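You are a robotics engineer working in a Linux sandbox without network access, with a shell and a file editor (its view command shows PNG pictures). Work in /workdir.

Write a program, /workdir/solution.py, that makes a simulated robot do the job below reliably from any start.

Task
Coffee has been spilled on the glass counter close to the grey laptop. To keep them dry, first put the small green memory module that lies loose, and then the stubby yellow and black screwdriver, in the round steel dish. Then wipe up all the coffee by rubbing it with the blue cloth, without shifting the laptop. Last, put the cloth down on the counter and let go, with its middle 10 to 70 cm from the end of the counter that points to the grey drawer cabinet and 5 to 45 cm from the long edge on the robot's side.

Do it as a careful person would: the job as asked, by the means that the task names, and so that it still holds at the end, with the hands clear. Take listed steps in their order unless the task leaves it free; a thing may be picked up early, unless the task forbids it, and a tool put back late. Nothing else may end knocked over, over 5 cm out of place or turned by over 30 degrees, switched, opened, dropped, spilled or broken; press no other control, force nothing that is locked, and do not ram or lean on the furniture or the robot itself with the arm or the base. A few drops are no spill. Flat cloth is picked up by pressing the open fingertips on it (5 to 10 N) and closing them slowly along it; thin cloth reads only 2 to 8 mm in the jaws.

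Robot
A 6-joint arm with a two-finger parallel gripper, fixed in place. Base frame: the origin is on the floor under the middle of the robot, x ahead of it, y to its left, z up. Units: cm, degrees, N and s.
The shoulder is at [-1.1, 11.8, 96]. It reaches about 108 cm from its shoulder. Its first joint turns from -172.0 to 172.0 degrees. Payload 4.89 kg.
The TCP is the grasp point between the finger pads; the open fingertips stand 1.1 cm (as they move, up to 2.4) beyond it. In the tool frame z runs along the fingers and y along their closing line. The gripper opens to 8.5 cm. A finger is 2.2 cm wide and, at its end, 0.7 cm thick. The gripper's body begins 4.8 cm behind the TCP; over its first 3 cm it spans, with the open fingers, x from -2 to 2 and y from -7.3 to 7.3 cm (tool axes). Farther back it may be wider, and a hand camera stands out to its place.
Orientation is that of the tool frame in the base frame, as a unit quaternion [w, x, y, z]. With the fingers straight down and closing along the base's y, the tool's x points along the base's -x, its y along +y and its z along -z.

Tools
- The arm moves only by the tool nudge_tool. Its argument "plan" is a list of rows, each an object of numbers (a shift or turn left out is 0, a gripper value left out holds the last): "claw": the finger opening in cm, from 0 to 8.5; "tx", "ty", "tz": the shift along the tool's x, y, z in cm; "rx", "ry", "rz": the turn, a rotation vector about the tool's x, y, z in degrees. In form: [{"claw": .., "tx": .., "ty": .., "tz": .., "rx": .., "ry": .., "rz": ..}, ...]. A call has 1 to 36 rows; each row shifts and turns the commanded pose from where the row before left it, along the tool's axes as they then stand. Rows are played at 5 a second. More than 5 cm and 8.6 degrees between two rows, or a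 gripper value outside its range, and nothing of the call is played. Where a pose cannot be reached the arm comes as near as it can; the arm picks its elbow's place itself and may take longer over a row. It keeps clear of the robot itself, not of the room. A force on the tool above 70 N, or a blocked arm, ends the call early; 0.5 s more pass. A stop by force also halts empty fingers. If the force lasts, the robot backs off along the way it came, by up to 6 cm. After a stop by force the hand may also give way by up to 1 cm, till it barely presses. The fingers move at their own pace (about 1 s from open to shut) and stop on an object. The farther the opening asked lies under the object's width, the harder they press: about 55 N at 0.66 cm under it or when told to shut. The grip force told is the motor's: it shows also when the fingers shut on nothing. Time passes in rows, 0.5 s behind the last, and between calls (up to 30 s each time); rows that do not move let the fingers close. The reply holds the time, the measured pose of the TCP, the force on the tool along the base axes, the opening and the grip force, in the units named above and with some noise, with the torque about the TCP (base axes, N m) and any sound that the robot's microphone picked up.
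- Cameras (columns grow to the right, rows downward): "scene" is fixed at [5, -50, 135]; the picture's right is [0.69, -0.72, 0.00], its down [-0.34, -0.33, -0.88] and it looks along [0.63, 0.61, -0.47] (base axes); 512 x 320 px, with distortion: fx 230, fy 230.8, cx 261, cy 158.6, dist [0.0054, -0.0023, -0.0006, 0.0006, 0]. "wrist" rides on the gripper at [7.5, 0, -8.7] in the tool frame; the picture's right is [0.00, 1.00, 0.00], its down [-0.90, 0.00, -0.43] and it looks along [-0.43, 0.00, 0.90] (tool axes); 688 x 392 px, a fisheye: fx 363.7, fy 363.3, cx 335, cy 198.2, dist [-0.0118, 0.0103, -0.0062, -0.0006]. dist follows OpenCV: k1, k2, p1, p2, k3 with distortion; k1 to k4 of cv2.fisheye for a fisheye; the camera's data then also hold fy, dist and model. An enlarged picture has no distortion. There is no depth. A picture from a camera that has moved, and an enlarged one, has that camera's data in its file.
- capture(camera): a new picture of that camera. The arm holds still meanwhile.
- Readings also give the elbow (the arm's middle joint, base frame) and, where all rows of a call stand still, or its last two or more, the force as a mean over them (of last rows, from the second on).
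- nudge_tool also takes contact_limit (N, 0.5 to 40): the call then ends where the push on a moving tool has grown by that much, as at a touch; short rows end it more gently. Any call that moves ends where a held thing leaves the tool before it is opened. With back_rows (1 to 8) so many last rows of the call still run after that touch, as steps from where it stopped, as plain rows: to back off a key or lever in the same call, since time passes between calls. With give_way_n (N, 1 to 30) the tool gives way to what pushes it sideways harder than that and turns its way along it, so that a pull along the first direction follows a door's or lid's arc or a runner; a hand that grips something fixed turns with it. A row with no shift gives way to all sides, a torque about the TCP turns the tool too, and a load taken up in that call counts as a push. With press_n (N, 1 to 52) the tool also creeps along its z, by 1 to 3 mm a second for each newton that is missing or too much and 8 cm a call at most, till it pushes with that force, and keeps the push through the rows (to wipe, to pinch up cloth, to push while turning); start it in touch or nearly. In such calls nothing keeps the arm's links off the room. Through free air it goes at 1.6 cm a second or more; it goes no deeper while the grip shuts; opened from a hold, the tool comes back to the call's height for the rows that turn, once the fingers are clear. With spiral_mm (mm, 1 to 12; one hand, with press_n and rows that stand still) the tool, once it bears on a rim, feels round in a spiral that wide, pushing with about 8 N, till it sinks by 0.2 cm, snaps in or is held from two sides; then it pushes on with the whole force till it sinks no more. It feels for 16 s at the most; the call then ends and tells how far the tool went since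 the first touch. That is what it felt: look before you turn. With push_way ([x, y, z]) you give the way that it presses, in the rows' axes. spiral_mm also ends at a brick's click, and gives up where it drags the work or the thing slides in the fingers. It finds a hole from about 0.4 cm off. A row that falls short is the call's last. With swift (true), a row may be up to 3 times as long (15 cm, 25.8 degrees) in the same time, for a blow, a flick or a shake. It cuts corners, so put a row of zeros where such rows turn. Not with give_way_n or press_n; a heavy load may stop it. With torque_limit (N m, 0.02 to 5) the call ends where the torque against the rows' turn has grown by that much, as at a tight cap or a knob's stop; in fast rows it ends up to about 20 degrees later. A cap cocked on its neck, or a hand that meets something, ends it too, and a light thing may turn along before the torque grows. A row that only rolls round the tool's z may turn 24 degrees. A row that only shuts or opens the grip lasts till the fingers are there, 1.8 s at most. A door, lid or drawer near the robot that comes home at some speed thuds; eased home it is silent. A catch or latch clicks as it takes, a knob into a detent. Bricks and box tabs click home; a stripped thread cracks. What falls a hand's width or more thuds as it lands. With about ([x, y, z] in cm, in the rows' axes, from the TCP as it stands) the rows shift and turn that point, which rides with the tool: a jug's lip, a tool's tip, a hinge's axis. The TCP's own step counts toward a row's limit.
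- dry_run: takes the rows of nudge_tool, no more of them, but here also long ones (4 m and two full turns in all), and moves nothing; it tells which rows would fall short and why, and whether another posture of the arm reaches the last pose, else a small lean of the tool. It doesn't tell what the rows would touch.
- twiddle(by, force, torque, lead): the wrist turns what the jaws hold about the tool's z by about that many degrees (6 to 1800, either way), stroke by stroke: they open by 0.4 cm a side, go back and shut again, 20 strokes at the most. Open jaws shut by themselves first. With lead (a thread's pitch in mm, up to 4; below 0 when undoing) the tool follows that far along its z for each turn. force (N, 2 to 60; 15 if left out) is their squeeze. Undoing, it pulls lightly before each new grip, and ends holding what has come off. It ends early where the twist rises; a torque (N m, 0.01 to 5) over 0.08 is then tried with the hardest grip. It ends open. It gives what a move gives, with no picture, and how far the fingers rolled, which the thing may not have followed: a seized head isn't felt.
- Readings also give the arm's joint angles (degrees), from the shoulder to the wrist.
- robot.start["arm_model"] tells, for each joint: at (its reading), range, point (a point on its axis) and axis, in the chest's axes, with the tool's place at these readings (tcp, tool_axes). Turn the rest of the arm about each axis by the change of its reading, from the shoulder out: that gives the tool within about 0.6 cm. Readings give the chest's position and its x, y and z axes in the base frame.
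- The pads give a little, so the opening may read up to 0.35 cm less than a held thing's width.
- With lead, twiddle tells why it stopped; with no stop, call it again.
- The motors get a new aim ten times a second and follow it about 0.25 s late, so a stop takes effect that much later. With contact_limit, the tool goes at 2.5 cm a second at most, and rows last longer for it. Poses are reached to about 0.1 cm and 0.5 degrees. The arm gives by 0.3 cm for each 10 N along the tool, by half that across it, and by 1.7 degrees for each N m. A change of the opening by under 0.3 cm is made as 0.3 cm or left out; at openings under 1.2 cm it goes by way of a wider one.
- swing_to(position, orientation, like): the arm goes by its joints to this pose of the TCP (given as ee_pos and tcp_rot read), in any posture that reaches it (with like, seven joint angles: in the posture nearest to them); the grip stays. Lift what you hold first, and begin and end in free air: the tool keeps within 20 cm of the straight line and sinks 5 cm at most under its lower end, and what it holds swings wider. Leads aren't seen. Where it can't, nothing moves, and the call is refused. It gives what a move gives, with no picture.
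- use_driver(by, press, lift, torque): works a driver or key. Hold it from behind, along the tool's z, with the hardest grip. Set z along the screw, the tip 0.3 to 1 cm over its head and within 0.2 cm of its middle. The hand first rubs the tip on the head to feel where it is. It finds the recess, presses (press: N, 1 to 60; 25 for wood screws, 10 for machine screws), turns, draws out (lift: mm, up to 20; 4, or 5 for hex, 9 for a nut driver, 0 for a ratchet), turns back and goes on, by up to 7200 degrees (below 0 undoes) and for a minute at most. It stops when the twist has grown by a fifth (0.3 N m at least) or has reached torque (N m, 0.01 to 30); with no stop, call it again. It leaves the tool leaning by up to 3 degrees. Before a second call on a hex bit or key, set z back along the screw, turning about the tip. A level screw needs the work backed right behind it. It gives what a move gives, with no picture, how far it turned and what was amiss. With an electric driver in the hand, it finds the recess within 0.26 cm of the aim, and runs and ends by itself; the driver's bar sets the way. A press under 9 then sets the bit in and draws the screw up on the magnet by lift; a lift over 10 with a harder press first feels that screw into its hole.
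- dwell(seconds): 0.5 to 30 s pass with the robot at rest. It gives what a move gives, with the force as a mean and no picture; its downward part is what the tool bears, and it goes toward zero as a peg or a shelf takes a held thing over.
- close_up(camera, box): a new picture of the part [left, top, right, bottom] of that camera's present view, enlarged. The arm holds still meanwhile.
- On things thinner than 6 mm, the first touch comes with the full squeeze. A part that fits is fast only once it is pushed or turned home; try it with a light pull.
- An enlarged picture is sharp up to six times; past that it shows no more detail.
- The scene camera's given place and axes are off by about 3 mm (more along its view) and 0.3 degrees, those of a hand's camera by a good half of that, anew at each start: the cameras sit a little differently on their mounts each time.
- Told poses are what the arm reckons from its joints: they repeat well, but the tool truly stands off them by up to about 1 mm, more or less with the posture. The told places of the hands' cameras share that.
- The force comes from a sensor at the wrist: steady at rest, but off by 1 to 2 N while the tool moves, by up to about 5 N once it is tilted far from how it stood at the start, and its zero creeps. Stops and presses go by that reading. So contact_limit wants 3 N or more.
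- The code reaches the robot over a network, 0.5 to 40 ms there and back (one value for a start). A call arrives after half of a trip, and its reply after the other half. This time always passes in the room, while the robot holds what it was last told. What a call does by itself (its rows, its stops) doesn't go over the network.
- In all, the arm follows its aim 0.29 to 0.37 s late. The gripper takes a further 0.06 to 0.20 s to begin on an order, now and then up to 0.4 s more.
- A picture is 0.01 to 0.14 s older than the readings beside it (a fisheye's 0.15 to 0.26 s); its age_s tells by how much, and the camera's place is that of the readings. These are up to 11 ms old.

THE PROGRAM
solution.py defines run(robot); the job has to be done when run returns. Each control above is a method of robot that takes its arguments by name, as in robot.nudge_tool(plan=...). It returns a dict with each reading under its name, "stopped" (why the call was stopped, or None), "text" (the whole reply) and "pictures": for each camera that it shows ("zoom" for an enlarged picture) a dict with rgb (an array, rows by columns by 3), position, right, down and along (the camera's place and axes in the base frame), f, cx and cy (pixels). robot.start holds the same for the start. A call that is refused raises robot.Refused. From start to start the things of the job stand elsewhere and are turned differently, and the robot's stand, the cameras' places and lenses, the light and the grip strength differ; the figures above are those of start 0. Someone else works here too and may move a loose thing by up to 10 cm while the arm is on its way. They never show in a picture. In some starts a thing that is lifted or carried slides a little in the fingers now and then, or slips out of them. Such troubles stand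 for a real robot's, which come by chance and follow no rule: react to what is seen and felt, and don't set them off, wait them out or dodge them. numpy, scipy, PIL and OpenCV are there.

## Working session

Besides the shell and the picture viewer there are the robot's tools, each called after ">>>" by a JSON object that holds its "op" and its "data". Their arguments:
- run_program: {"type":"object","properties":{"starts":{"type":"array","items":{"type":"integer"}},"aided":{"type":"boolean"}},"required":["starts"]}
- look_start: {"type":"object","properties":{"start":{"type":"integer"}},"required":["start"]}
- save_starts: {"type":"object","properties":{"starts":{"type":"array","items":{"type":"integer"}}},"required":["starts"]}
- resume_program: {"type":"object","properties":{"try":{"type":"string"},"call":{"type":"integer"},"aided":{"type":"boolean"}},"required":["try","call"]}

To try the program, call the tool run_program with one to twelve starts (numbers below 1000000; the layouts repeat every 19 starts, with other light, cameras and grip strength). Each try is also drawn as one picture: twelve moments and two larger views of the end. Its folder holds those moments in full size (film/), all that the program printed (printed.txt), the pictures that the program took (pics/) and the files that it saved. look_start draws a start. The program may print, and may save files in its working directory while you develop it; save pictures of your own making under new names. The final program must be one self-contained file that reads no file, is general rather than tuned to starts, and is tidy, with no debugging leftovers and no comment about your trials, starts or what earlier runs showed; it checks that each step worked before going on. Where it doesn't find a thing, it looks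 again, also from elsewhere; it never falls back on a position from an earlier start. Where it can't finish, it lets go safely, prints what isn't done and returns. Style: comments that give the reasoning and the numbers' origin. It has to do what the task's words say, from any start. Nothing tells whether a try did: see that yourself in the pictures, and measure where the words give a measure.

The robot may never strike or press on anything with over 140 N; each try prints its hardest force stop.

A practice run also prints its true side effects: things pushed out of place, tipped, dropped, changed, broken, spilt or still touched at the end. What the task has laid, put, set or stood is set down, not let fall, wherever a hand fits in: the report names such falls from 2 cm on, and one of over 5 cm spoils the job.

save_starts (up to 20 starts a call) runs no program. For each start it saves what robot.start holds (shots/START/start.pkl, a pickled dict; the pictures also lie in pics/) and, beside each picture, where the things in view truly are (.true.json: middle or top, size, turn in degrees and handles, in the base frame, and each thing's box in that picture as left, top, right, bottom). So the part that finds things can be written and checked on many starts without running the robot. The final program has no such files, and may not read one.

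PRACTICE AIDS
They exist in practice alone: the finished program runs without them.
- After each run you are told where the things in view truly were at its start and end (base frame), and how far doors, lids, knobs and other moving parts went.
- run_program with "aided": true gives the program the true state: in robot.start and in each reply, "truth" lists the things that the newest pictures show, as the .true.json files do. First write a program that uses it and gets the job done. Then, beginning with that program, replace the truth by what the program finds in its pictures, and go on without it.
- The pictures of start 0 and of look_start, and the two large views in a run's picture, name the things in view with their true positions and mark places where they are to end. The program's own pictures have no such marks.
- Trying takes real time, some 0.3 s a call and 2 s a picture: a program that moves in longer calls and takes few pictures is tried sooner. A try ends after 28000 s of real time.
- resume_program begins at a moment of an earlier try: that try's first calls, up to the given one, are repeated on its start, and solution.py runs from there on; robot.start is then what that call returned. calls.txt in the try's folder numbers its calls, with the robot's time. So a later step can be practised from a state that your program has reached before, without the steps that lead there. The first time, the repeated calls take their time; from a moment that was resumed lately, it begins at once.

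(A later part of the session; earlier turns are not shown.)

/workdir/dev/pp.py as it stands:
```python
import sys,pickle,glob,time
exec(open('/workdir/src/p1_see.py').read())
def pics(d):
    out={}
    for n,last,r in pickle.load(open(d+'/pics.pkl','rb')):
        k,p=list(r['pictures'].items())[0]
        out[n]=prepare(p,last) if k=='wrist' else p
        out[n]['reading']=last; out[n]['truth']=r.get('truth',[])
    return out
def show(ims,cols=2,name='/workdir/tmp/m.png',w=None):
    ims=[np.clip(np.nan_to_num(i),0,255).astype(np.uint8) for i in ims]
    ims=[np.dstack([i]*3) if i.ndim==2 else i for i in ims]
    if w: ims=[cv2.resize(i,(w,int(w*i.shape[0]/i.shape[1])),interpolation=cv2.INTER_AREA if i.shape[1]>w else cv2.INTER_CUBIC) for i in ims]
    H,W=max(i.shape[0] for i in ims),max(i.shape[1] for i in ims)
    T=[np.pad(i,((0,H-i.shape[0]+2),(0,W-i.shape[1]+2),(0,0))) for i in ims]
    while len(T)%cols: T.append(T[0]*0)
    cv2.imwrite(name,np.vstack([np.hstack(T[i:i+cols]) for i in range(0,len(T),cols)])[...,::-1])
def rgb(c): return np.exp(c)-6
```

```bash
cd /workdir; cat src/p1_see.py
```

```text
"""Put the memory module and the screwdriver in the dish, wipe up the coffee, lay the cloth down.

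Units are cm, degrees and N, in the robot's base frame, unless a name says otherwise.

The counter is of glass, so a picture also shows boxes and a stool far below it, and lamps
mirrored in it. Pictures are therefore redrawn as top views of one level: what lies on that
level stays in place from view to view, while everything else wanders and averages out.
"""
from collections import namedtuple
from functools import partial
from itertools import product

import cv2
import numpy as np
from scipy import ndimage
from scipy.spatial import cKDTree
from scipy.spatial.transform import Rotation

# ---------------------------------------------------------------------------------- the things
# Sizes and colours (RGB) are measured on top views of the things. A thing's own frame starts
# where it is gripped, with u along its length and v across it. An outline is a list of
# (u, half width). A face that may lie uppermost is a list of patches, each (colour, outline,
# v of its axis); later ones cover earlier ones.
Kind = namedtuple("Kind", "name outline faces middle level grips tip_gap tip_limit max_roll")
# turn: of the hand against the thing; shift: of the fingers along the sides that they press on.
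Grip = namedtuple("Grip", "turn shift width opening")
GREEN, GOLD, CHIP, LABEL = (62, 108, 84), (175, 170, 100), (58, 60, 60), (190, 192, 192)
YELLOW, RUBBER = (195, 175, 90), (60, 60, 60)
BOARD = ((-3.4, 1.5), (3.4, 1.5))
CHIPS_FACE = ((GREEN, BOARD, 0.0), (GOLD, ((-3.2, 0.14), (3.2, 0.14)), -1.36),
              *((CHIP, ((u - 0.54, 0.68), (u + 0.54, 0.68)), 0.1) for u in (-2.4, -0.9, 0.9, 2.4)))
LABEL_FACE = (*CHIPS_FACE, (LABEL, ((-2.3, 0.78), (2.3, 0.78)), 0.15))
HANDLE = ((YELLOW, ((-2.65, 0.0), (-2.6, 0.6), (-2.2, 1.35), (-1.55, 1.75)), 0.0),
          (RUBBER, ((-1.55, 1.75), (0.3, 1.65), (1.55, 1.25)), 0.0),
          (YELLOW, ((1.55, 1.35), (2.6, 1.35), (2.85, 1.0), (2.9, 0.4)), 0.0))
# tip_gap is the height over a thing's underside that the fingertips go for; if they are stopped
# above tip_limit, they cannot grip. The openings allow for the hand camera's error of 0.35 cm.
MODULE = Kind(
    "memory module", BOARD, (LABEL_FACE, CHIPS_FACE),
    middle=0.2, level=0.3,      # heights of its middle and of the face that is seen
    # Across the board by choice; off its middle or end to end where there is no room for that.
    grips=(*(Grip(0, u, 3.0, 4.8) for u in (0, -2, 2)), *(Grip(90, v, 6.8, 8.3) for v in (0, -1.4, 1.4))),
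    tip_gap=-1.2, tip_limit=0.9, max_roll=0)      # so thin that both fingertips feel for the glass
SCREWDRIVER = Kind(
    "screwdriver", ((-2.6, 0.6), (-1.5, 1.75), (0.3, 1.65), (2.8, 1.35), (2.9, 0.3), (7.0, 0.25)),
    (HANDLE,),
    middle=1.65, level=2.4,     # its axis, and the mean height of the handle's upper half
    grips=(Grip(0, 0, 3.4, 5.6), Grip(0, 4.5, 0.6, 2.4)),      # by the handle, else by the shaft
    tip_gap=0.7, tip_limit=1.4, max_roll=14)      # below the axis, yet above stray screws
PATCH_RADIUS = 3.8      # holds all patches of either thing
DISH_RIM, DISH_HEIGHT = 7.35, 4.2               # radius, and height over the glass
DISH_FLOOR, DISH_FLOOR_HEIGHT = 6.3, 1.4        # the same for its floor, which stands on a foot
LAPTOP_SIZE, LAPTOP_HEIGHT = (34.3, 24.4), 2.8

# How far the fingertips stand beyond the TCP at each opening, felt on a flat top.
TIP_OPENINGS = (0.0, 2.0, 3.0, 4.0, 5.0, 6.0, 7.0, 8.5)
TIP_LENGTHS = (2.37, 2.40, 2.34, 2.22, 2.09, 1.89, 1.58, 1.06)

# rise: how much higher a thing is than if it lay on the glass; pitch and roll: its tilt.
Found = namedtuple("Found", "xy yaw score rise pitch roll", defaults=(0.0, 0.0, 0.0))


def tip_length(opening):
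    return float(np.interp(opening, TIP_OPENINGS, TIP_LENGTHS))


def heading(degrees):
    return np.array([np.cos(np.radians(degrees)), np.sin(np.radians(degrees))])


def bearing(vector):
    return float(np.degrees(np.arctan2(vector[1], vector[0])))


def wrap(degrees):
    return (degrees + 180.0) % 360.0 - 180.0


def own_frame(points, xy, yaw):
    """Points of the counter as (u, v) of a thing that lies at xy, turned by yaw."""
    offset = np.asarray(points) - xy
    return offset @ heading(yaw), offset @ heading(yaw + 90)


def base_frame(kind, found, z, points):
    """Where points (u, v, height over the underside) of a thing are, the glass being at z."""
    turn = Rotation.from_euler("ZYX", [found.yaw, found.pitch, found.roll], degrees=True)
    return turn.apply(np.subtract(points, (0, 0, kind.middle))) + [*found.xy, z + found.rise + kind.middle]


def box_distance(points, xy, yaw, size):
    """Distance of points from a rectangle's outline, below 0 inside it."""
    u, v = own_frame(points, xy, yaw)
    du, dv = np.abs(u) - size[0] / 2, np.abs(v) - size[1] / 2
    return np.hypot(np.maximum(du, 0), np.maximum(dv, 0)) + np.minimum(np.maximum(du, dv), 0)


def orientation(reading):
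    w, x, y, z = reading["tcp_rot"]
    return Rotation.from_quat([x, y, z, w])


# ------------------------------------------------------------------------------------ pictures
def project(picture, points):
    """Pixel (column, row) of base-frame points in a hand camera picture, fisheye or enlarged."""
    ray = np.asarray(points, float) - picture["position"]
    x, y, z = ray @ picture["right"], ray @ picture["down"], ray @ picture["along"]
    if picture.get("model") == "fisheye":
        radius = np.hypot(x, y) + 1e-9
        angle = np.minimum(np.arctan2(radius, z), 1.4)     # the polynomial folds back beyond
        scale = angle * np.polyval([*picture["dist"][3::-1], 1.0], angle ** 2) / radius
    else:
        scale = 1.0 / np.maximum(z, 0.5)
    return np.stack([picture["f"] * x * scale + picture["cx"],
                     picture.get("fy", picture["f"]) * y * scale + picture["cy"]], -1) - 0.5


def prepare(picture, reading, load=None):
    """The picture, with its log colours and a mask of the pixels that are hidden neither by
    the fingers nor by the load, which is given as points in the tool frame."""
    picture = dict(picture)
    picture["log"] = np.log(picture["rgb"].astype(np.float32) + 6)      # + 6 calms dark grain
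    free = np.ones(picture["rgb"].shape[:2], np.uint8)
    half, tip = reading["gripper_width"] / 2, tip_length(reading["gripper_width"])
    # Cross-sections (half depth in x, inner y, outer y, z) of a pad and of the links above it.
    pad = ((1.3, half - 0.2, half + 1.1, tip + 0.2), (1.3, half - 0.2, half + 1.7, tip - 3.8))
    links = ((1.7, half - 0.4, half + 3.0, tip - 3.2), (2.2, 0.0, 7.6, -7.0))
    bodies = [[(sign * x, side * y, z) for x, inner, outer, z in part for sign in (-1, 1) for y in (inner, outer)]
              for part in (pad, links) for side in (-1, 1)]
    for corners in bodies + ([] if load is None else [load]):
        pixels = project(picture, orientation(reading).apply(corners) + reading["ee_pos"])
        cv2.fillConvexPoly(free, cv2.convexHull(pixels.astype(np.int32)), 0)
    picture["free"] = free
    return picture


class Grid:
    """A level patch, sampled every `step` cm. Rows run along x and columns along y."""

    def __init__(self, low, high, step):
        self.step = step
        axes = [np.arange(a, b + step / 2, step) for a, b in zip(low, high)]
        self.xy = np.stack(np.meshgrid(*axes, indexing="ij"), -1)

    @classmethod
    def around(cls, xy, half, step):
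        half = step * np.ceil(half / step)      # so that xy itself is the middle cell
        return cls(np.subtract(xy, half), np.add(xy, half), step)

    def view(self, picture, z):
        """One picture's top view of the level z: (log colours, which cells it sees)."""
        points = np.dstack([self.xy, np.full(self.xy.shape[:2], z)])
        pixels = project(picture, points).astype(np.float32)
        cell = self.step * picture["f"] / max(picture["position"][2] - z, 5.0)      # in pixels
        smooth = cv2.GaussianBlur(picture["log"], (0, 0), max(0.3 * cell, 0.3))
        colours = cv2.remap(smooth, pixels, None, cv2.INTER_LINEAR, borderMode=cv2.BORDER_REPLICATE)
        return colours, cv2.remap(picture["free"], pixels, None, cv2.INTER_NEAREST) > 0

    def blend(self, pictures, z):
        """Mean top view, in which a steeper line of sight counts more; NaN where none sees."""
        total, weights = 0.0, 0.0
        for picture in pictures:
            colours, seen = self.view(picture, z)
            slope = np.linalg.norm(self.xy - picture["position"][:2], axis=-1)
            weight = seen / (1 + (slope / (picture["position"][2] - z)) ** 2) ** 4
            total, weights = total + colours * weight[..., None], weights + weight
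        return (total / np.where(weights > 0, weights, np.nan)[..., None]).astype(np.float32)

    def cells(self, cm):
        return max(1, int(round(cm / self.step)))

    def disc(self, radius):
        return cv2.getStructuringElement(cv2.MORPH_ELLIPSE, (2 * self.cells(radius) + 1,) * 2)

    def best(self, scores):
        cell = np.unravel_index(np.argmax(scores), scores.shape)
        return self.xy[cell], float(scores[cell])


def tints(colours):
    """log(red / green) and log(blue / green), which light and shade leave nearly unchanged."""
    return colours[..., 0] - colours[..., 1], colours[..., 2] - colours[..., 1]


def correlate(image, kernel):
    return cv2.filter2D(image, -1, kernel.astype(np.float32), borderType=cv2.BORDER_CONSTANT)


def largest_part(mask):
    labels, count = ndimage.label(mask)
    return labels == 1 + np.argmax(np.bincount(labels.ravel())[1:]) if count else mask


# ------------------------------------------------------------------- module and screwdriver
def features(colours):
    """Brightness and the two tints; the tints are doubled to weigh about as much."""
    red, blue = tints(colours)
    return np.stack([colours[..., 1], 2 * red, 2 * blue], -1)


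def template(face, yaw, step):
    """A face's look from above, drawn three times finer and then averaged: (features, cover)."""
    size = 2 * int(np.ceil(PATCH_RADIUS / step)) + 1
    axis = (np.arange(3 * size) - (3 * size - 1) / 2) * step / 3
    u, v = own_frame(np.stack(np.meshgrid(axis, axis, indexing="ij"), -1), 0.0, yaw)
    drawing = np.zeros((3 * size, 3 * size, 4), np.float32)
    for colour, profile, middle in face:
        inside = np.abs(v - middle) < np.interp(u, *zip(*profile), left=0, right=0)
        drawing[inside] = [*features(np.log(np.array(colour) + 6.0)), 1.0]
    drawing = cv2.resize(drawing, (size, size), interpolation=cv2.INTER_AREA)
    return drawing[..., :3] / np.maximum(drawing[..., 3:], 1e-6), drawing[..., 3] ** 2


def match(kind, pictures, z, grid, yaws):
    """Best fit of the template. The score, 2 cov / (var + var) over the thing's own area, is 1
    for a perfect copy and ignores exposure, colour cast and whatever lies around the thing."""
    image = features(grid.blend(pictures, z + kind.level))
    seen = np.isfinite(image[..., 0])
    if not seen.any():
        return Found(grid.xy[0, 0], 0.0, 0.0)
    image = np.where(seen[..., None], image - image[seen].mean(0), 0).astype(np.float32)
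    power = (image ** 2).sum(-1)
    results = []
    for face, yaw in product(kind.faces, yaws):
        look, cover = template(face, yaw, grid.step)
        cover = cover / cover.sum()
        look = look - (look * cover[..., None]).sum((0, 1))
        covariance = sum(correlate(image[..., c], look[..., c] * cover) for c in range(3))
        variance = correlate(power, cover) - (correlate(image, cover) ** 2).sum(-1)
        xy, score = grid.best(2 * covariance / (variance + ((look ** 2).sum(-1) * cover).sum()))
        results.append(Found(xy, float(wrap(yaw)), score))
    return max(results, key=lambda found: found.score)


def black_tip(pictures, z, found):
    """How much darker than both its sides the place is where the screwdriver's tip would be."""
    grid = Grid.around(found.xy + 6.3 * heading(found.yaw), 2.0, 0.1)
    brightness = grid.blend(pictures, z + SCREWDRIVER.middle)[..., 1]
    u, v = own_frame(grid.xy, found.xy, found.yaw)
    contrasts = [0.0]
    for shift in np.arange(-0.6, 0.7, 0.1):      # 5 degrees of doubt at this distance
        left, middle, right = (brightness[(np.abs(u - 6.3) < 0.6) & (np.abs(v - shift - side) < 0.15)].mean()
                               for side in (-0.6, 0.0, 0.6))
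        contrasts.append(np.minimum(left, right) - middle)
    return float(np.nanmax(contrasts))


def find_thing(kind, pictures, z, low, high):
    """Search a rectangle of the counter coarsely, then sharpen the best fit."""
    rough = match(kind, pictures, z, Grid(low, high, 0.25), range(0, 360, 10))
    # Board and handle both look much the same either way round, so both ways are tried.
    grid = Grid.around(rough.xy, PATCH_RADIUS + 1, 0.1)
    ways = [match(kind, pictures, z, grid, rough.yaw + flip + np.arange(-10, 11, 2)) for flip in (0, 180)]
    if kind is SCREWDRIVER:
        return max(ways, key=lambda way: way.score + black_tip(pictures, z, way))
    return max(ways, key=lambda way: way.score)


def skin(kind):
    """Points on a thing's surface, from its middle; their normals, which are as long as the
    area that they stand for; and their features on each of its faces."""
    if kind is MODULE:
        grid = Grid.around((0, 0), PATCH_RADIUS, 0.25)
        looks, covers = zip(*(template(face, 0, grid.step) for face in kind.faces))
        inside = covers[0] > 0.9
        points = np.column_stack([grid.xy[inside], np.full(inside.sum(), kind.level - kind.middle)])
        return points, np.tile([0.0, 0.0, 1.0], (len(points), 1)), np.array([look[inside] for look in looks])
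    rows = []      # the handle is its outline, turned round its axis
    for colour, profile, _ in kind.faces[0]:
        for start, end in zip(profile, profile[1:]):
            count = int(np.hypot(*np.subtract(end, start)) / 0.3) + 1
            du, dr = step = np.subtract(end, start) / count
            for (u, r), angle in product(start + np.outer(np.arange(count) + 0.5, step), range(0, 360, 20)):
                rows.append([(u, *r * heading(angle)), (-r * dr, *r * du * heading(angle)), colour])
    points, normals, colours = np.array(rows).transpose(1, 0, 2)
    return points, normals, features(np.log(colours + 6))[None]


def pose_scores(kind, pictures, z, poses):
    """The score of `match`, as a mean over the views, for rows of (x, y, rise, yaw, pitch, roll)."""
    points, normals, looks = skin(kind)
    turns = Rotation.from_euler("ZYX", poses[:, 3:], degrees=True).as_matrix().transpose(0, 2, 1)
    middles = poses[:, :3] + [0, 0, z + kind.middle]
    total = 0.0
    for picture in pictures:
        sight = np.einsum("kij,kj->ki", turns, picture["position"] - middles)      # in its own frame
        weights = np.maximum(sight @ normals.T, 0) ** 2 / np.linalg.norm(normals, axis=1) + 1e-9
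        weights /= weights.sum(1, keepdims=True)
        pixels = project(picture, points @ turns + middles[:, None]).astype(np.float32)
        seen = features(cv2.remap(cv2.GaussianBlur(picture["log"], (0, 0), 1.0), pixels, None, cv2.INTER_LINEAR))
        seen -= np.einsum("kn,knc->kc", weights, seen)[:, None]
        variances = (weights @ (looks ** 2).sum(2).T - ((weights @ looks) ** 2).sum(2).T
                     + (weights * (seen ** 2).sum(2)).sum(1, keepdims=True))
        total += 2 * np.tensordot(weights[..., None] * seen, looks, ((1, 2), (1, 2))) / (variances + 1e-9)
    return total.max(1) / len(pictures)


def find_pose(kind, pictures, z, guess, spread, count):
    """The best pose within `spread` of a guess. `count` poses are drawn at random; then, round by
    round, the best so far are varied by ever less."""
    draw = partial(np.random.default_rng(0).uniform, -1, 1)
    middle = np.array([*guess.xy, guess.rise, guess.yaw, guess.pitch, guess.roll])
    spread = np.multiply(spread, (1, 1, 1, 1, 1, kind is MODULE))      # a round handle has no roll
    poses = middle + spread * draw((count, 6))
    reach = np.minimum(spread, (1.0, 1.0, 1.0, 25, 25, 25))      # within which a fit still shows
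    for step in range(12):
        scores = pose_scores(kind, pictures, z, poses)
        best = poses[np.argsort(-scores)[:max(int(count / 60 * 0.7 ** step), 3)]]
        varied = np.repeat(best, 20, axis=0) + reach * 0.8 ** step * draw((20 * len(best), 6))
        poses = np.vstack([best, np.clip(varied, middle - spread, middle + spread)])
    x, y, rise, yaw, pitch, roll = best[0]
    return Found(np.array([x, y]), yaw, float(scores.max()), rise, pitch, roll)


# ---------------------------------------------------------------------------- dish and laptop
def edge_directions(grid, pictures, z):
    """Edges on the level z, as cos and sin of twice their normal's angle, averaged over the
    views, and as a third layer which cells are seen at all. All clear edges count alike, so
    bright lamps do not outvote a dull steel rim."""
    total, count = 0.0, 0.0
    for picture in pictures:
        colours, seen = grid.view(picture, z)
        seen = ndimage.binary_erosion(seen, iterations=2)
        gx, gy = (ndimage.gaussian_filter(colours, (0.7, 0.7, 0), order) for order in
                  ((1, 0, 0), (0, 1, 0)))
        strength = (gx ** 2 + gy ** 2).mean(-1) + 0.02 ** 2      # 2 % a cell: above the grain
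        field = np.dstack([(gx ** 2 - gy ** 2).mean(-1), (2 * gx * gy).mean(-1)])
        total, count = total + field * (seen / strength)[..., None], count + seen
    return np.dstack([total / np.maximum(count, 1)[..., None], count > 0]).astype(np.float32)


def outline_scores(field, distance, step):
    """How well edges follow an outline that is given by a map of signed distances from it.
    Up to 40 % of the outline may be hidden without loss."""
    nx, ny = np.gradient(distance, step)
    weight = np.exp(-0.5 * (distance / max(0.8 * step, 0.15)) ** 2)
    weight /= weight.sum()
    fit = correlate(field[..., 0], weight * (nx ** 2 - ny ** 2)) + correlate(field[..., 1], weight * 2 * nx * ny)
    return fit / np.maximum(correlate(field[..., 2], weight), 0.6)


def find_dish(pictures, z, low, high, step=0.2):
    """The dish is two circles, one above the other: its rim and the edge of its floor."""
    grid = Grid(np.subtract(low, DISH_RIM), np.add(high, DISH_RIM), step)
    radii = np.linalg.norm(Grid.around((0, 0), DISH_RIM + 1, step).xy, axis=-1)
    scores = sum(share * outline_scores(edge_directions(grid, pictures, z + height), radii - radius, step)
                 for radius, height, share in ((DISH_RIM, DISH_HEIGHT, 0.6), (DISH_FLOOR, DISH_FLOOR_HEIGHT, 0.4)))
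    xy, score = grid.best(scores)
    return Found(xy, 0.0, score)


def find_laptop(pictures, z, low, high):
    """The laptop is a rectangle of known size that is plain grey inside."""
    grid = Grid(low, high, 0.5)
    field = edge_directions(grid, pictures, z + LAPTOP_HEIGHT)
    colours = grid.blend(pictures, z + LAPTOP_HEIGHT)
    grey = ((np.hypot(*tints(colours)) < 0.15) & (colours[..., 1] < np.log(150))).astype(np.float32)
    cells = Grid.around((0, 0), 23, grid.step).xy
    results = []
    for yaw in range(0, 180, 2):
        distance = box_distance(cells, 0.0, yaw, LAPTOP_SIZE)
        inside = (distance < 0) / (distance < 0).sum()
        xy, score = grid.best(outline_scores(field, distance, grid.step) * correlate(grey, inside))
        results.append(Found(xy, yaw, score))
    return max(results, key=lambda found: found.score)


# ------------------------------------------------------------------- cloth, coffee and counter
def is_blue(colours):
    """The cloth's blue exceeds its red by about 0.85 in log units, by 0.4 where it is wet."""
    return colours[..., 2] - colours[..., 0] > 0.38


def find_level(pictures, low, high):
    """The counter's height: the level on which the cloth's outlines from all views agree."""
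    grid = Grid(low, high, 0.5)

    def disagreement(z):
        views = [grid.view(picture, z) for picture in pictures]
        blue = np.sum([largest_part(is_blue(colours) & seen) for colours, seen in views], 0)
        count = np.sum([seen for _, seen in views], 0)
        return (blue * (count - blue)).sum() / max((blue * (count - 1)).sum(), 1e-6) if blue.any() else 1.0

    z = min(np.arange(60.0, 101.0, 4.0), key=disagreement)      # from a low table to a bar
    for span in (2.0, 1.0, 0.5, 0.25):
        z = min((z - span, z, z + span), key=disagreement)
    return float(z)


def find_cloth(pictures, z, low, high):
    """The cells that the cloth covers, or None. Flat, it covers 480 cm2; as a heap, about
    70 cm2 and 4 cm high. Blue print under the glass is narrower and differs between views."""
    grid = Grid(low, high, 0.4)
    blue = is_blue(grid.blend(pictures, z + 1.5)).astype(np.uint8)
    blue = cv2.morphologyEx(blue, cv2.MORPH_CLOSE, grid.disc(0.4))      # shadows in the folds
    blue = largest_part(cv2.morphologyEx(blue, cv2.MORPH_OPEN, grid.disc(1.0)))
    return grid.xy[blue > 0] if blue.sum() * grid.step ** 2 > 25 else None


def find_corner(pictures, z, low, high):
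    """The counter's near corner at the drawer cabinet's end, which is the robot's left, or None.
    In the corner's own frame, u runs back along the long edge and v across the counter.
    A white strip, 10 cm wide, runs along that edge; the floor beside it is tan."""
    grid = Grid(low, high, 0.4)
    colours = grid.blend(pictures, z)
    coolness = colours[..., 2] - colours[..., 0]
    white = (coolness > -0.1) & (coolness < 0.3) & (colours[..., 1] > np.log(140))
    labels, count = ndimage.label(cv2.morphologyEx(white.astype(np.uint8), cv2.MORPH_OPEN, grid.disc(0.8)))
    parts = [grid.xy[labels == label] for label in range(1, count + 1)]
    boxes = [cv2.minAreaRect(cells.astype(np.float32)) for cells in parts]
    strips = [box for box in boxes if max(box[1]) > 40 and min(box[1]) > 5]
    if not strips:
        return None
    middle, size, angle = min(strips, key=lambda box: box[0][0])      # a white table is farther
    yaw = angle if size[0] > size[1] else angle + 90
    yaw = wrap(yaw if heading(yaw)[1] < 0 else yaw + 180)
    # Things that lie on the strip cut it in pieces; every piece in line with it belongs to it.
    pieces = [own_frame(cells, middle, yaw) for cells in parts if len(cells) * grid.step ** 2 > 10]
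    end = min(u.min() for u, v in pieces if abs(v.mean()) < min(size) / 2)
    return Found(middle + end * heading(yaw) - min(size) / 2 * heading(yaw + 90), yaw, 1.0)


def median_of_views(maps, seen, least):
    """Median over the views that see a cell; 0 where fewer than `least` do."""
    median = np.ma.median(np.ma.masked_array(maps, ~np.array(seen)), axis=0).filled(0.0)
    return np.where(np.sum(seen, 0) >= least, median, 0.0)


def find_coffee(pictures, z, grid, allowed):
    """The cells that the puddle covers, or None. Its red tint is 0.4 to 0.6, against at most
    0.25 for the cardboard under the glass. The median outvotes glints and red packages."""
    views = [grid.view(picture, z) for picture in pictures]
    red = allowed * median_of_views([tints(colours)[0] for colours, _ in views],
                                    [seen for _, seen in views], 3)
    smooth = ndimage.gaussian_filter(red, 1.0 / grid.step)
    if smooth.max() < 0.3:
        return None
    labels, _ = ndimage.label(red > 0.6 * smooth.max())
    body = largest_part(smooth > 0.8 * smooth.max())
    near = ndimage.distance_transform_edt(~body) * grid.step < 5      # takes in the splashes
    return grid.xy[ndimage.binary_fill_holes(np.isin(labels, labels[near]) & (labels > 0))]


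def find_traces(pictures, z, grid, allowed):
    """The cells with drops or streaks, or None: places up to 3 cm wide that are redder than
    their surroundings in every view. A drop stands out by 0.1 or more, grain by under 0.05."""
    maps = []
    for picture in pictures:
        colours, seen = grid.view(picture, z)
        red = cv2.GaussianBlur(tints(colours)[0], (0, 0), 0.15 / grid.step)
        maps.append(np.where(seen, cv2.morphologyEx(red, cv2.MORPH_TOPHAT, grid.disc(1.5)), np.inf))
    traces = allowed & (np.isfinite(maps).sum(0) >= 3) & (np.min(maps, 0) > 0.06)
    traces = ndimage.binary_opening(traces, np.ones((2, 2)))
    return grid.xy[traces] if traces.any() else None
```

```bash
cd /workdir; cat src/p2_arm.py; sed -n 270,296p src/p3_job.py; cat dev/rim.py; cat dev/hooks.py
```

```text
# ------------------------------------------------------------------------------------- the arm
# A pose is the TCP's place and three angles. Yaw 0 has the camera on the robot's side of the
# fingers; lean tips the fingers away from the camera, roll tips them to the left.
Pose = namedtuple("Pose", "position angles")
FINGERS_DOWN = Rotation.from_quat([0, 1, 0, 0])
STILL = {"tx": 0.0}
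MAX_ROWS = 36


class Trouble(Exception):
    """A step cannot be finished."""


def rotation(angles):
    yaw, lean, roll = angles
    return Rotation.from_euler("ZYX", [yaw, -lean, roll], degrees=True) * FINGERS_DOWN


def pose_at(xy, z, angles):
    return Pose(np.array([xy[0], xy[1], z], float), np.array(angles, float))


def shifted(pose, offset):
    return Pose(pose.position + offset, pose.angles)


def backed(pose, distance):
    """The pose drawn back along the fingers."""
    return shifted(pose, rotation(pose.angles).apply([0, 0, -distance]))


def fingertips(opening, back=0.0):
    """The corners of both fingers in the tool frame, at their tips or so far back from them.
    A finger is 2.2 by 0.7 cm at its tip, and 2 cm thick where its links begin, 4 cm back."""
    return np.array([(x, side * (opening / 2 + y), tip_length(opening) - back)
                     for x in (-1.1, 1.1) for y in (0.0, 0.7 + 0.3 * back) for side in (-1, 1)])


class Arm:
    """Moves in the base frame, made of nudge_tool's rows. `now` is the newest reading."""

    def __init__(self, robot):
        self.robot, self.now = robot, robot.start
        self.axis = np.add(robot.start["arm_model"]["point"][0], robot.start["chest position"])

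    @property
    def pose(self):
        yaw, pitch, roll = (orientation(self.now) * FINGERS_DOWN.inv()).as_euler("ZYX", degrees=True)
        return Pose(np.array(self.now["ee_pos"], float), np.array([yaw, -pitch, roll]))

    def outward(self, xy):
        """Bearing and distance of a place from the first joint's axis."""
        offset = np.asarray(xy)[:2] - self.axis[:2]
        return bearing(offset), float(np.linalg.norm(offset))

    def rows(self, poses, step, turn=8.0):
        """Straight lines through the poses. The angles change evenly, so the wrist never
        takes the short way round through its end stop."""
        rows, last = [], self.pose
        for pose in poses:
            shift, change = pose.position - last.position, pose.angles - last.angles
            count = int(max(np.linalg.norm(shift) / step, np.abs(change).sum() / turn)) + 1
            for i in range(count):
                before, after = (rotation(last.angles + change * k / count) for k in (i, i + 1))
                numbers = [*before.inv().apply(shift / count), *(before.inv() * after).as_rotvec(degrees=True)]
                rows.append(dict(zip(("tx", "ty", "tz", "rx", "ry", "rz"), map(float, numbers))))
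            last = pose
        return rows

    def play(self, rows, **options):
        """Play any number of rows. True if nothing stopped them."""
        for first in range(0, len(rows), MAX_ROWS):
            self.now = self.robot.nudge_tool(plan=rows[first:first + MAX_ROWS], **options)
            if self.now["stopped"]:
                return False
        return True

    def move(self, *poses, step=4.0, claw=None):
        """Go through the poses. Two rows at rest let the arm settle, as a picture is up to
        0.26 s older than the camera's place that comes with it."""
        rows = self.rows(poses, step) + [STILL] * 2
        if claw is not None:
            rows[0] = dict(rows[0], claw=float(claw))
        return self.play(rows)

    def reaches(self, *poses):
        """Whether the arm can go through the poses, with 0.8 cm of reach to spare."""
        poses = [shifted(pose, [*0.8 * heading(self.outward(pose.position)[0]), 0]) for pose in poses]
        verdict = self.robot.dry_run(plan=self.rows(poses, 40.0, 45.0))["text"]
        return "short by" not in verdict

    def feel(self, pose):
        """Go towards the pose at 1.25 cm/s until something pushes back. True at a touch."""
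        return not self.play(self.rows([pose], 0.25), contact_limit=4)

    def set_claw(self, opening):
        self.play([{"claw": float(opening)}] + [STILL] * 3)

    def grips(self, width, slack):
        """Whether the jaws press on something of about this width."""
        return self.now["grasp_force"] > 3 and abs(self.now["gripper_width"] - width) < slack

    def picture(self, load=None):
        return prepare(self.robot.capture(camera="wrist")["pictures"]["wrist"], self.now, load)
                apart = distance_from(MODULE, self.things[MODULE], body).min(1)
                merit = 4 * np.minimum(room, 0.7) + 2 * np.minimum(apart, 0.8) + 0.3 * room
            options.append((merit.max() - abs(off) / 60, spots[np.argmax(merit)], off))
        _, xy, off = max(options, key=lambda option: option[0])
        for tilt in range(0, 28, 3):
            angles = np.array([outward + off, lean, roll]) + [0, *tilt * heading(-off)]
            if self.arm.reaches(self.carrying_pose(xy, angles)):
                return xy, angles
        raise Trouble("the dish is out of reach")

    def route(self, start, end):
        """A turning point on the way, chosen so that a thing which slipped out would land
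        neither in the coffee, nor on the laptop, nor near the counter's edge."""
        corners = Grid(np.minimum(start, end) - 18, np.maximum(start, end) + 18, 2.0).xy.reshape(-1, 2)
        farthest = max(self.arm.outward(start)[1], self.arm.outward(end)[1], 87.0)
        corners = corners[np.linalg.norm(corners - self.arm.axis[:2], axis=1) < farthest]
        shares = np.linspace(0, 1, 25)[:, None, None]
        cost = 0.0
        for anchor in (start, end):
            points = anchor + shares * (corners - anchor)
            wet, _ = cKDTree(self.coffee).query(points)
            laptop = box_distance(points, self.laptop.xy, self.laptop.yaw, LAPTOP_SIZE)
            risk = (3 * np.maximum(8 - wet, 0) ** 2 + np.maximum(5 - laptop, 0) ** 2
                    + np.maximum(10 - self.on_counter(points), 0) ** 2)
            cost = cost + np.linalg.norm(corners - anchor, axis=1) * (1 + 0.1 * risk.mean(0))
        return corners[np.argmin(cost)]


def _run(robot):
    job=Job(robot); arm=job.arm; job.get_bearings()
    rng=np.random.default_rng(SEED+int(abs(job.dish.xy[0]*100+job.dish.xy[1]*1000)))
    def take(kind):
        for _ in range(4):
            job.is_in_dish(kind); job.hold=job.pick(kind)
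            if job.hold: return True
        print(kind.name,'could not be picked for the test')
    for kind,count in ((MODULE,3),(SCREWDRIVER,3)):
        try:
            for k in range(count):
                if not take(kind): break
                # drop it near the rim, then recover; all but the last recovery end before the dish
                out,_=arm.outward(job.dish.xy)
                side=out+180+rng.uniform(-80,40); r=rng.uniform(5.0,10); yaw=out+rng.uniform(-70,70)
                xy=job.dish.xy+r*heading(side)
                _p('  DROP r%.1f rel%.0f'%(r,wrap(yaw-side+180)))
                job.carry(xy,np.array([yaw,*arm.pose.angles[1:]])); job.release()
                t=arm.now['time']
                if k==count-1: job.put_in_dish(kind)
                else:
                    if not take(kind): break
                    job.put_back()
                _p('  RECOVERED %.0fs'%(arm.now['time']-t))
            job.put_in_dish(kind)
        except Trouble as e:
            print(kind.name,k,'TROUBLE',e); _p('  TROUBLE',e); job.let_go()
SEED=1


# ======================= DEV HOOKS =======================
import pickle, sys, traceback
_LOG=open('log.txt','w'); _PICS=[]; _TR={}
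def _p(*a): print(*a,file=_LOG,flush=True)
def _f(v):
    if isinstance(v,Found): return 'Found(%.2f,%.2f,%.0f,s%.2f'%(*v.xy,v.yaw,v.score)+(',rise%.2f,p%.0f,r%.0f)'%(v.rise,v.pitch,v.roll) if v.rise else ')')
    if isinstance(v,Kind): return v.name
    if isinstance(v,Hold): return 'Hold(%s,%s,%s)'%(v.kind.name,v.grip.turn,v.grip.shift)
    if isinstance(v,Pose): return 'Pose(%s,%s)'%(np.round(v.position,1),np.round(v.angles))
    if isinstance(v,np.ndarray): return str(np.round(v,2)) if v.size<5 else 'arr%s~%s'%(v.shape,np.round(v.reshape(-1,v.shape[-1]).mean(0)[:2],1))
    if isinstance(v,dict): return 'pic'
    if isinstance(v,(tuple,list)): return '('+','.join(_f(x) for x in v)+')'
    if isinstance(v,float): return '%.2f'%v
    return str(v)[:40]
class _R:
    def __init__(s,r): s.r=r; s.start=r.start; s.Refused=r.Refused; s.n=0; s.last=r.start; s.start.setdefault('arm_model',{'point':[[6,0,0]]}); s.start.setdefault('chest position',[0,0,96])
    def __getattr__(s,name):
        def call(**kw):
            r=getattr(s.r,name)(**kw); s.n+=1
            for t in r.get('truth',[]):
                if any(k in t['name'] for k in('memory','stubby','dish','cloth')):
                    o=_TR.get(t['name'])
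                    if r.get('pictures') and (o is None or np.linalg.norm(np.subtract(o['centre'],t['centre']))>0.25): _p('      TRUE',t['name'][-12:],t['centre'],t.get('yaw',''),t.get('tilt',''),t.get('lies_open','')); _TR[t['name']]=t
            if name=='nudge_tool' or name=='dwell':
                s.last=r; st=r['stopped'] or ''
                extra=[l for l in r['text'].split('\n') if any(k in l for k in('sound','thud','heard','short'))]
                _p('    #%d t%.0f n%d'%(s.n,r['time'],len(kw.get('plan',[]))),r['ee_pos'],'F',r['ft_force'],'w',r['gripper_width'],r['grasp_force'],st[:110].replace('the force on the tool changed by as much as was asked; the commanded pose now lies on the row','TOUCH'),*extra)
            elif name=='dry_run': _p('    #%d dry'%s.n,r['text'][:60])
            else: _PICS.append((s.n,s.last,r)); _p('    #%d picture'%s.n)
            return r
        return call
def _wrapf(f,name):
    def g(*a,**k):
        r=f(*a,**k); _p('  '+name,*[_f(x) for x in a if isinstance(x,(Kind,Hold))],'->',_f(r)); return r
    return g
for _n in [n for n in list(globals()) if n.startswith('find_')]: globals()[_n]=_wrapf(globals()[_n],_n)
for _n in ('choose_grasp','pick','choose_place','route','place','is_in_dish','put_in_dish','pinch','wipe','lower','lay_down','inspect','put_back','locate_cloth'):
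    if hasattr(Job,_n): setattr(Job,_n,_wrapf(getattr(Job,_n),_n.upper()))
_run=run
def run(robot):
    r=_R(robot)
    try:
        _run(r)
        if '_after' in globals(): _after(r)
    except Exception: traceback.print_exc(file=sys.stdout); traceback.print_exc(file=_LOG)
    finally:
        _LOG.flush(); pickle.dump(_PICS,open('pics.pkl','wb'))
```

```bash
cd /workdir; for s in 1 5 2; do echo == $s; n=$(grep -n "PICK screwdriver -> None" runs/022_start$s/log.txt | head -1 | cut -d: -f1); sed -n "$((n-14)),$((n))p" runs/022_start$s/log.txt | cut -c1-220; done; echo == 9; n=$(grep -n "PICK screwdriver -> None" runs/022_start9/log.txt | head -1 | cut -d: -f1); sed -n "$((n-14)),$((n))p" runs/022_start9/log.txt | cut -c1-220
```

```text
== 1
    #217 picture
    #218 t412 n5 [84.89, -17.52, 97.04] F [0.2, -0.4, -0.2] w 8.51 0.1 
    #219 picture
  find_pose screwdriver -> Found(84.41,-23.25,105,s0.88,rise1.76,p-12,r0)
  find_dish -> Found(88.86,-23.20,0,s0.72)
  IS_IN_DISH screwdriver -> False
    #220 dry every row is in reach
  CHOOSE_GRASP screwdriver -> ((0,0,3.40,5.60),Pose([ 84.4 -23.3  83.8],[-75.   0.   0.]))
    #221 t418 n12 [84.46, -23.28, 89.74] F [-0.3, 0.6, 0.2] w 5.63 0.0 
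    #222 picture
  find_pose screwdriver -> Found(84.32,-23.45,106,s0.90,rise1.76,p-12,r0)
    #223 t419 n3 [84.32, -23.44, 88.83] F [0.3, 0.2, -0.2] w 5.63 0.1 
    #224 t422 n17 [84.29, -23.46, 86.15] F [0.1, 0.0, 1.6] w 5.63 0.2 stopped in row 14: the force on the tool changed by as much as was asked; the commanded pose now lies on the r
    #225 t424 n7 [84.3, -23.46, 92.13] F [0.2, -0.1, -0.6] w 5.63 0.0 
  PICK screwdriver -> None
== 5
    #159 picture
    #160 t280 n5 [83.94, -8.34, 96.89] F [0.4, -0.1, 0.2] w 8.47 0.1 
    #161 picture
  find_pose screwdriver -> Found(83.51,-14.17,136,s0.86,rise1.83,p-13,r0)
  find_dish -> Found(87.36,-11.92,0,s0.72)
  IS_IN_DISH screwdriver -> False
    #162 dry every row is in reach
  CHOOSE_GRASP screwdriver -> ((0,0,3.40,5.60),Pose([ 83.5 -14.2  83.8],[-44.   0.   0.]))
    #163 t285 n9 [83.45, -14.2, 89.84] F [1.0, -0.1, 0.7] w 5.59 0.1 
    #164 picture
  find_pose screwdriver -> Found(83.62,-14.17,138,s0.88,rise1.83,p-13,r0)
    #165 t286 n3 [83.64, -14.14, 88.84] F [0.9, 0.2, 0.4] w 5.59 0.1 
    #166 t290 n17 [83.6, -14.14, 86.13] F [0.9, 0.3, 1.3] w 5.59 0.1 stopped in row 14: the force on the tool changed by as much as was asked; the commanded pose now lies on the r
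    #167 t292 n6 [83.61, -14.14, 92.09] F [0.8, 0.0, -0.7] w 5.59 0.1 
  PICK screwdriver -> None
== 2
    #185 picture
    #186 t369 n6 [79.24, -13.09, 97.03] F [-0.6, -0.3, 0.1] w 8.53 0.0 
    #187 picture
  find_pose screwdriver -> Found(80.09,-20.17,139,s0.87,rise2.15,p-43,r0)
  find_dish -> Found(80.94,-24.92,0,s0.61)
  IS_IN_DISH screwdriver -> False
    #188 dry every row is in reach
  CHOOSE_GRASP screwdriver -> ((0,0,3.40,5.60),Pose([ 80.1 -20.2  84.2],[-41.   0.   0.]))
    #189 t383 n8 [80.08, -20.16, 90.1] F [-0.5, 0.0, 0.0] w 5.6 0.0 
    #190 picture
  find_pose screwdriver -> Found(80.03,-20.11,139,s0.82,rise2.15,p-43,r0)
    #191 t384 n3 [79.98, -20.1, 89.2] F [-0.5, -0.2, 0.0] w 5.6 0.0 
    #192 t388 n16 [80.04, -20.14, 86.2] F [-0.7, -0.2, 1.2] w 5.6 0.0 stopped in row 14: the force on the tool changed by as much as was asked; the commanded pose now lies on the r
    #193 t390 n7 [80.03, -20.11, 92.18] F [-0.4, -0.6, -0.7] w 5.6 0.1 
  PICK screwdriver -> None
== 9
    #185 picture
    #186 t352 n5 [74.57, -7.96, 97.03] F [0.0, -0.8, 0.3] w 8.53 0.1 
    #187 picture
  find_pose screwdriver -> Found(75.20,-14.46,25,s0.93,rise-0.30,p7,r0)
  find_dish -> Found(81.05,-20.61,0,s0.77)
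  IS_IN_DISH screwdriver -> False
    #188 dry every row is in reach
  CHOOSE_GRASP screwdriver -> ((0,4.50,0.60,2.40),Pose([ 78.7 -12.5  83. ],[ 25.  19. -14.]))
    #189 t357 n12 [76.4, -11.95, 88.5] F [-0.4, -0.5, 1.1] w 2.35 0.1 
    #190 picture
  find_pose screwdriver -> Found(75.29,-14.55,24,s0.89)
    #191 t358 n3 [76.87, -12.17, 87.58] F [0.1, -1.2, 1.3] w 2.35 0.0 
    #192 t361 n18 [77.5, -12.39, 86.24] F [1.1, -3.0, 0.9] w 2.35 1.2 stopped in row 9: the force on the tool changed by as much as was asked; the commanded pose now lies on the ro
    #193 t363 n7 [75.11, -11.75, 91.71] F [-0.1, -0.9, 0.5] w 2.35 0.1 
  PICK screwdriver -> None
```

```bash
cd /workdir; cat dev/drops.py; python3 dev/drops.py 'runs/022_*' SM
```

```text
exec(open('/workdir/dev/pp.py').read())
import re
def drops(d):
    P=pics(d); L=open(d+'/log.txt').read().split('\n'); out=[]
    for i,l in enumerate(L):
        if 'DROP' in l:
            ns=[]
            for m in L[i:]:
                k=re.match(r'\s+#(\d+) picture',m)
                if k: ns.append(int(k[1]))
                if 'IS_IN_DISH' in m or 'TROUBLE' in m or len(ns)==3: break
            name='S' if 'screwdriver' in [x for x in L[:i] if 'PICK' in x][-1] else 'M'
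            key='stubby' if name=='S' else 'eight'
            T=[t for t in P[ns[0]]['truth'] if key in t['name']]; D=[t for t in P[ns[0]]['truth'] if 'dish' in t['name']]
            out.append((name,[P[n] for n in ns],T[0] if T else None,D[0] if D else None))
    return out
if __name__=='__main__':
    ims=[]
    for d in sorted(glob.glob(sys.argv[1])):
        for name,ps,T,D in drops(d):
            if name not in sys.argv[2] or T is None: continue
            c=project(ps[0],T['centre']).astype(int); im=np.pad(ps[0]['rgb'],((100,100),(100,100),(0,0)))[c[1]:c[1]+200,c[0]:c[0]+200]
            im=cv2.resize(im,None,fx=1.5,fy=1.5); cv2.putText(im,'%s z%.1f t%s'%(d.split('start')[-1],T['centre'][2],T.get('tilt')),(3,14),0,0.5,(255,0,0),2); ims.append(im)
            last=T
    print(last); show(ims,4)
{'name': 'stubby screwdriver', 'centre': [77.4, -13.4, 81.6], 'size': [9.5, 3.6, 3.3], 'yaw': 24.0, 'tilt': 0, 'foot_top_z': [80.0, 83.3], 'handles': [[75.0, -14.4, 81.6]]}
```

View /workdir/tmp/m.png

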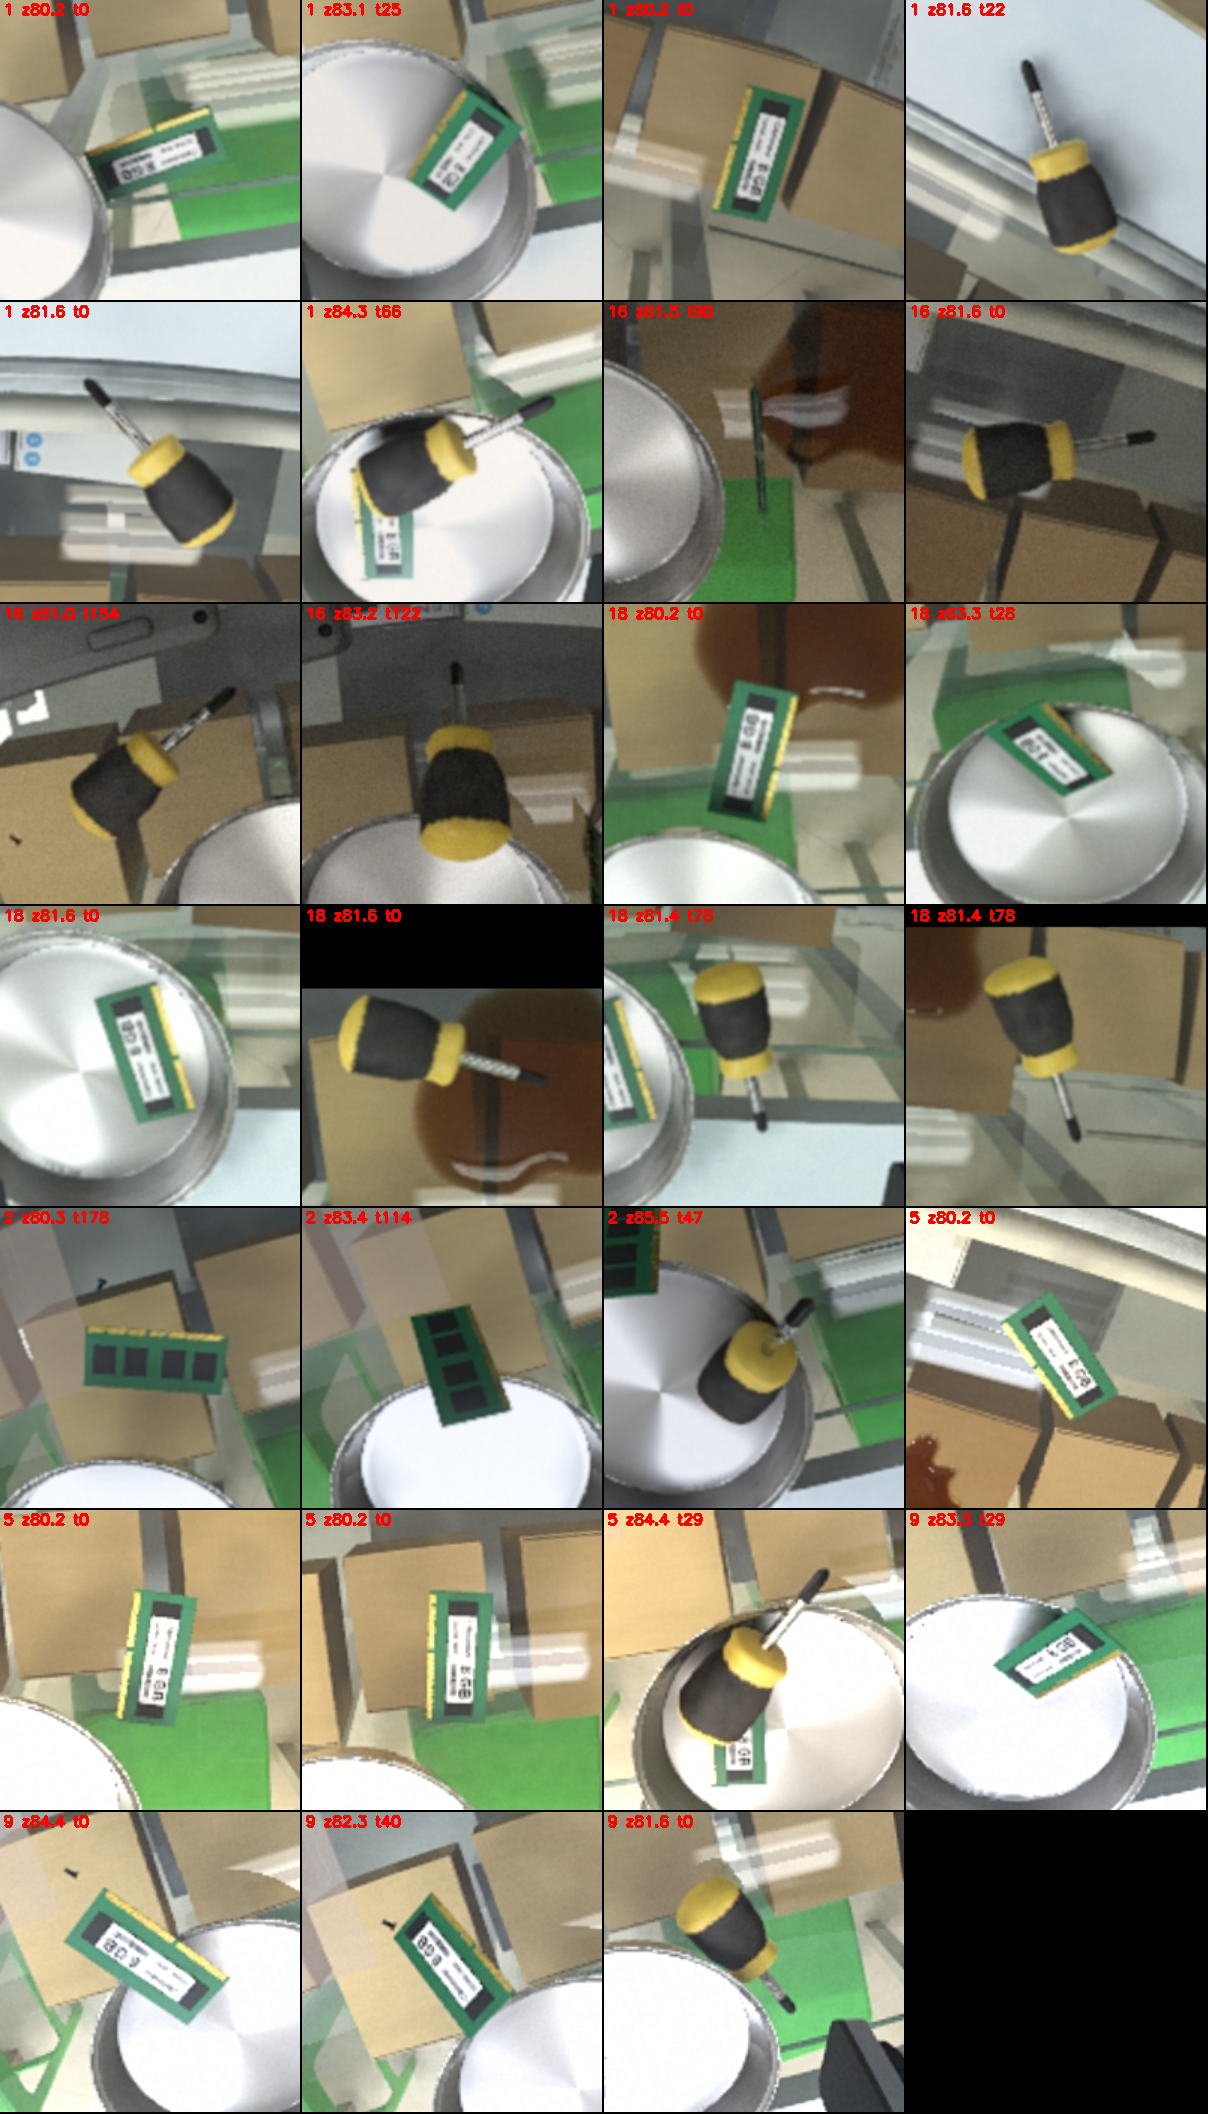

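```bash
cd /workdir; n=$(grep -n "PICK memory module -> None" runs/022_start2/log.txt | tail -1 | cut -d: -f1); sed -n "$((n-14)),$((n+16))p" runs/022_start2/log.txt | cut -c1-170; cat dev/pp.py
```

```text
    #112 picture
    #113 t234 n6 [73.08, -16.46, 97.14] F [-0.4, -0.8, 0.4] w 8.53 0.1 
    #114 picture
  find_pose memory module -> Found(73.36,-23.26,-165,s0.82,rise2.97,p60,r29)
  find_dish -> Found(81.21,-25.01,0,s0.68)
  IS_IN_DISH memory module -> False
    #115 dry every row is in reach
  CHOOSE_GRASP memory module -> ((0,2,3.00,4.80),Pose([ 72.4 -23.5  83.4],[15.  0. -0.]))
    #116 t242 n9 [72.43, -23.57, 89.41] F [-0.4, -0.3, 0.4] w 4.84 0.0 
    #117 picture
  find_pose memory module -> Found(73.40,-23.27,-164,s0.87,rise2.97,p60,r29)
    #118 t244 n3 [72.45, -23.56, 88.38] F [-0.6, -0.6, 0.5] w 4.84 0.0 
    #119 t246 n24 [72.44, -23.51, 86.33] F [-1.2, -0.3, 1.4] w 4.84 0.6 stopped in row 11: the force on the tool changed by as much as was asked; the commanded pose now l
    #120 t248 n7 [72.44, -23.5, 92.29] F [-0.8, -0.4, 0.0] w 4.84 0.1 
  PICK memory module -> None
    #121 t250 n4 [72.38, -23.56, 96.99] F [-0.8, -0.4, -0.2] w 4.84 0.0 
    #122 t252 n4 [72.38, -23.58, 97.1] F [-0.6, 0.0, -0.4] w 8.53 0.0 
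    #123 t254 n7 [71.6, -22.61, 96.99] F [-0.2, -0.5, 0.2] w 8.53 0.0 
      TRUE emory module [73.0, -23.6, 83.2] -1.0 118 
    #124 picture
  find_thing memory module -> Found(74.15,-23.87,172,s0.62)
    #125 t256 n4 [71.6, -22.61, 96.99] F [-0.1, -0.7, 0.1] w 8.53 0.0 
    #126 t258 n4 [69.45, -28.28, 97.08] F [0.0, -0.1, -0.1] w 8.53 0.0 
    #127 picture
    #128 t260 n6 [73.48, -16.98, 97.04] F [-0.6, -0.1, -0.4] w 8.53 0.0 
    #129 picture
  find_pose memory module -> Found(75.92,-20.32,-134,s0.42,rise4.24,p-13,r50)
    #130 t268 n10 [62.4, -37.93, 118.02] F [-0.6, 1.0, -0.5] w 8.53 0.0 
    #131 picture
    #132 t270 n7 [65.98, -18.98, 117.98] F [-0.7, 0.7, -0.4] w 8.53 0.2 
    #133 picture
import sys,pickle,glob,time
exec(open('/workdir/src/p1_see.py').read())
def pics(d):
    out={}
    for n,last,r in pickle.load(open(d+'/pics.pkl','rb')):
        k,p=list(r['pictures'].items())[0]
        out[n]=prepare(p,last) if k=='wrist' else p
        out[n]['reading']=last; out[n]['truth']=r.get('truth',[])
    return out
def show(ims,cols=2,name='/workdir/tmp/m.png',w=None):
    ims=[np.clip(np.nan_to_num(i),0,255).astype(np.uint8) for i in ims]
    ims=[np.dstack([i]*3) if i.ndim==2 else i for i in ims]
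    if w: ims=[cv2.resize(i,(w,int(w*i.shape[0]/i.shape[1])),interpolation=cv2.INTER_AREA if i.shape[1]>w else cv2.INTER_CUBIC) for i in ims]
    H,W=max(i.shape[0] for i in ims),max(i.shape[1] for i in ims)
    T=[np.pad(i,((0,H-i.shape[0]+2),(0,W-i.shape[1]+2),(0,0))) for i in ims]
    while len(T)%cols: T.append(T[0]*0)
    cv2.imwrite(name,np.vstack([np.hstack(T[i:i+cols]) for i in range(0,len(T),cols)])[...,::-1])
def rgb(c): return np.exp(c)-6
```

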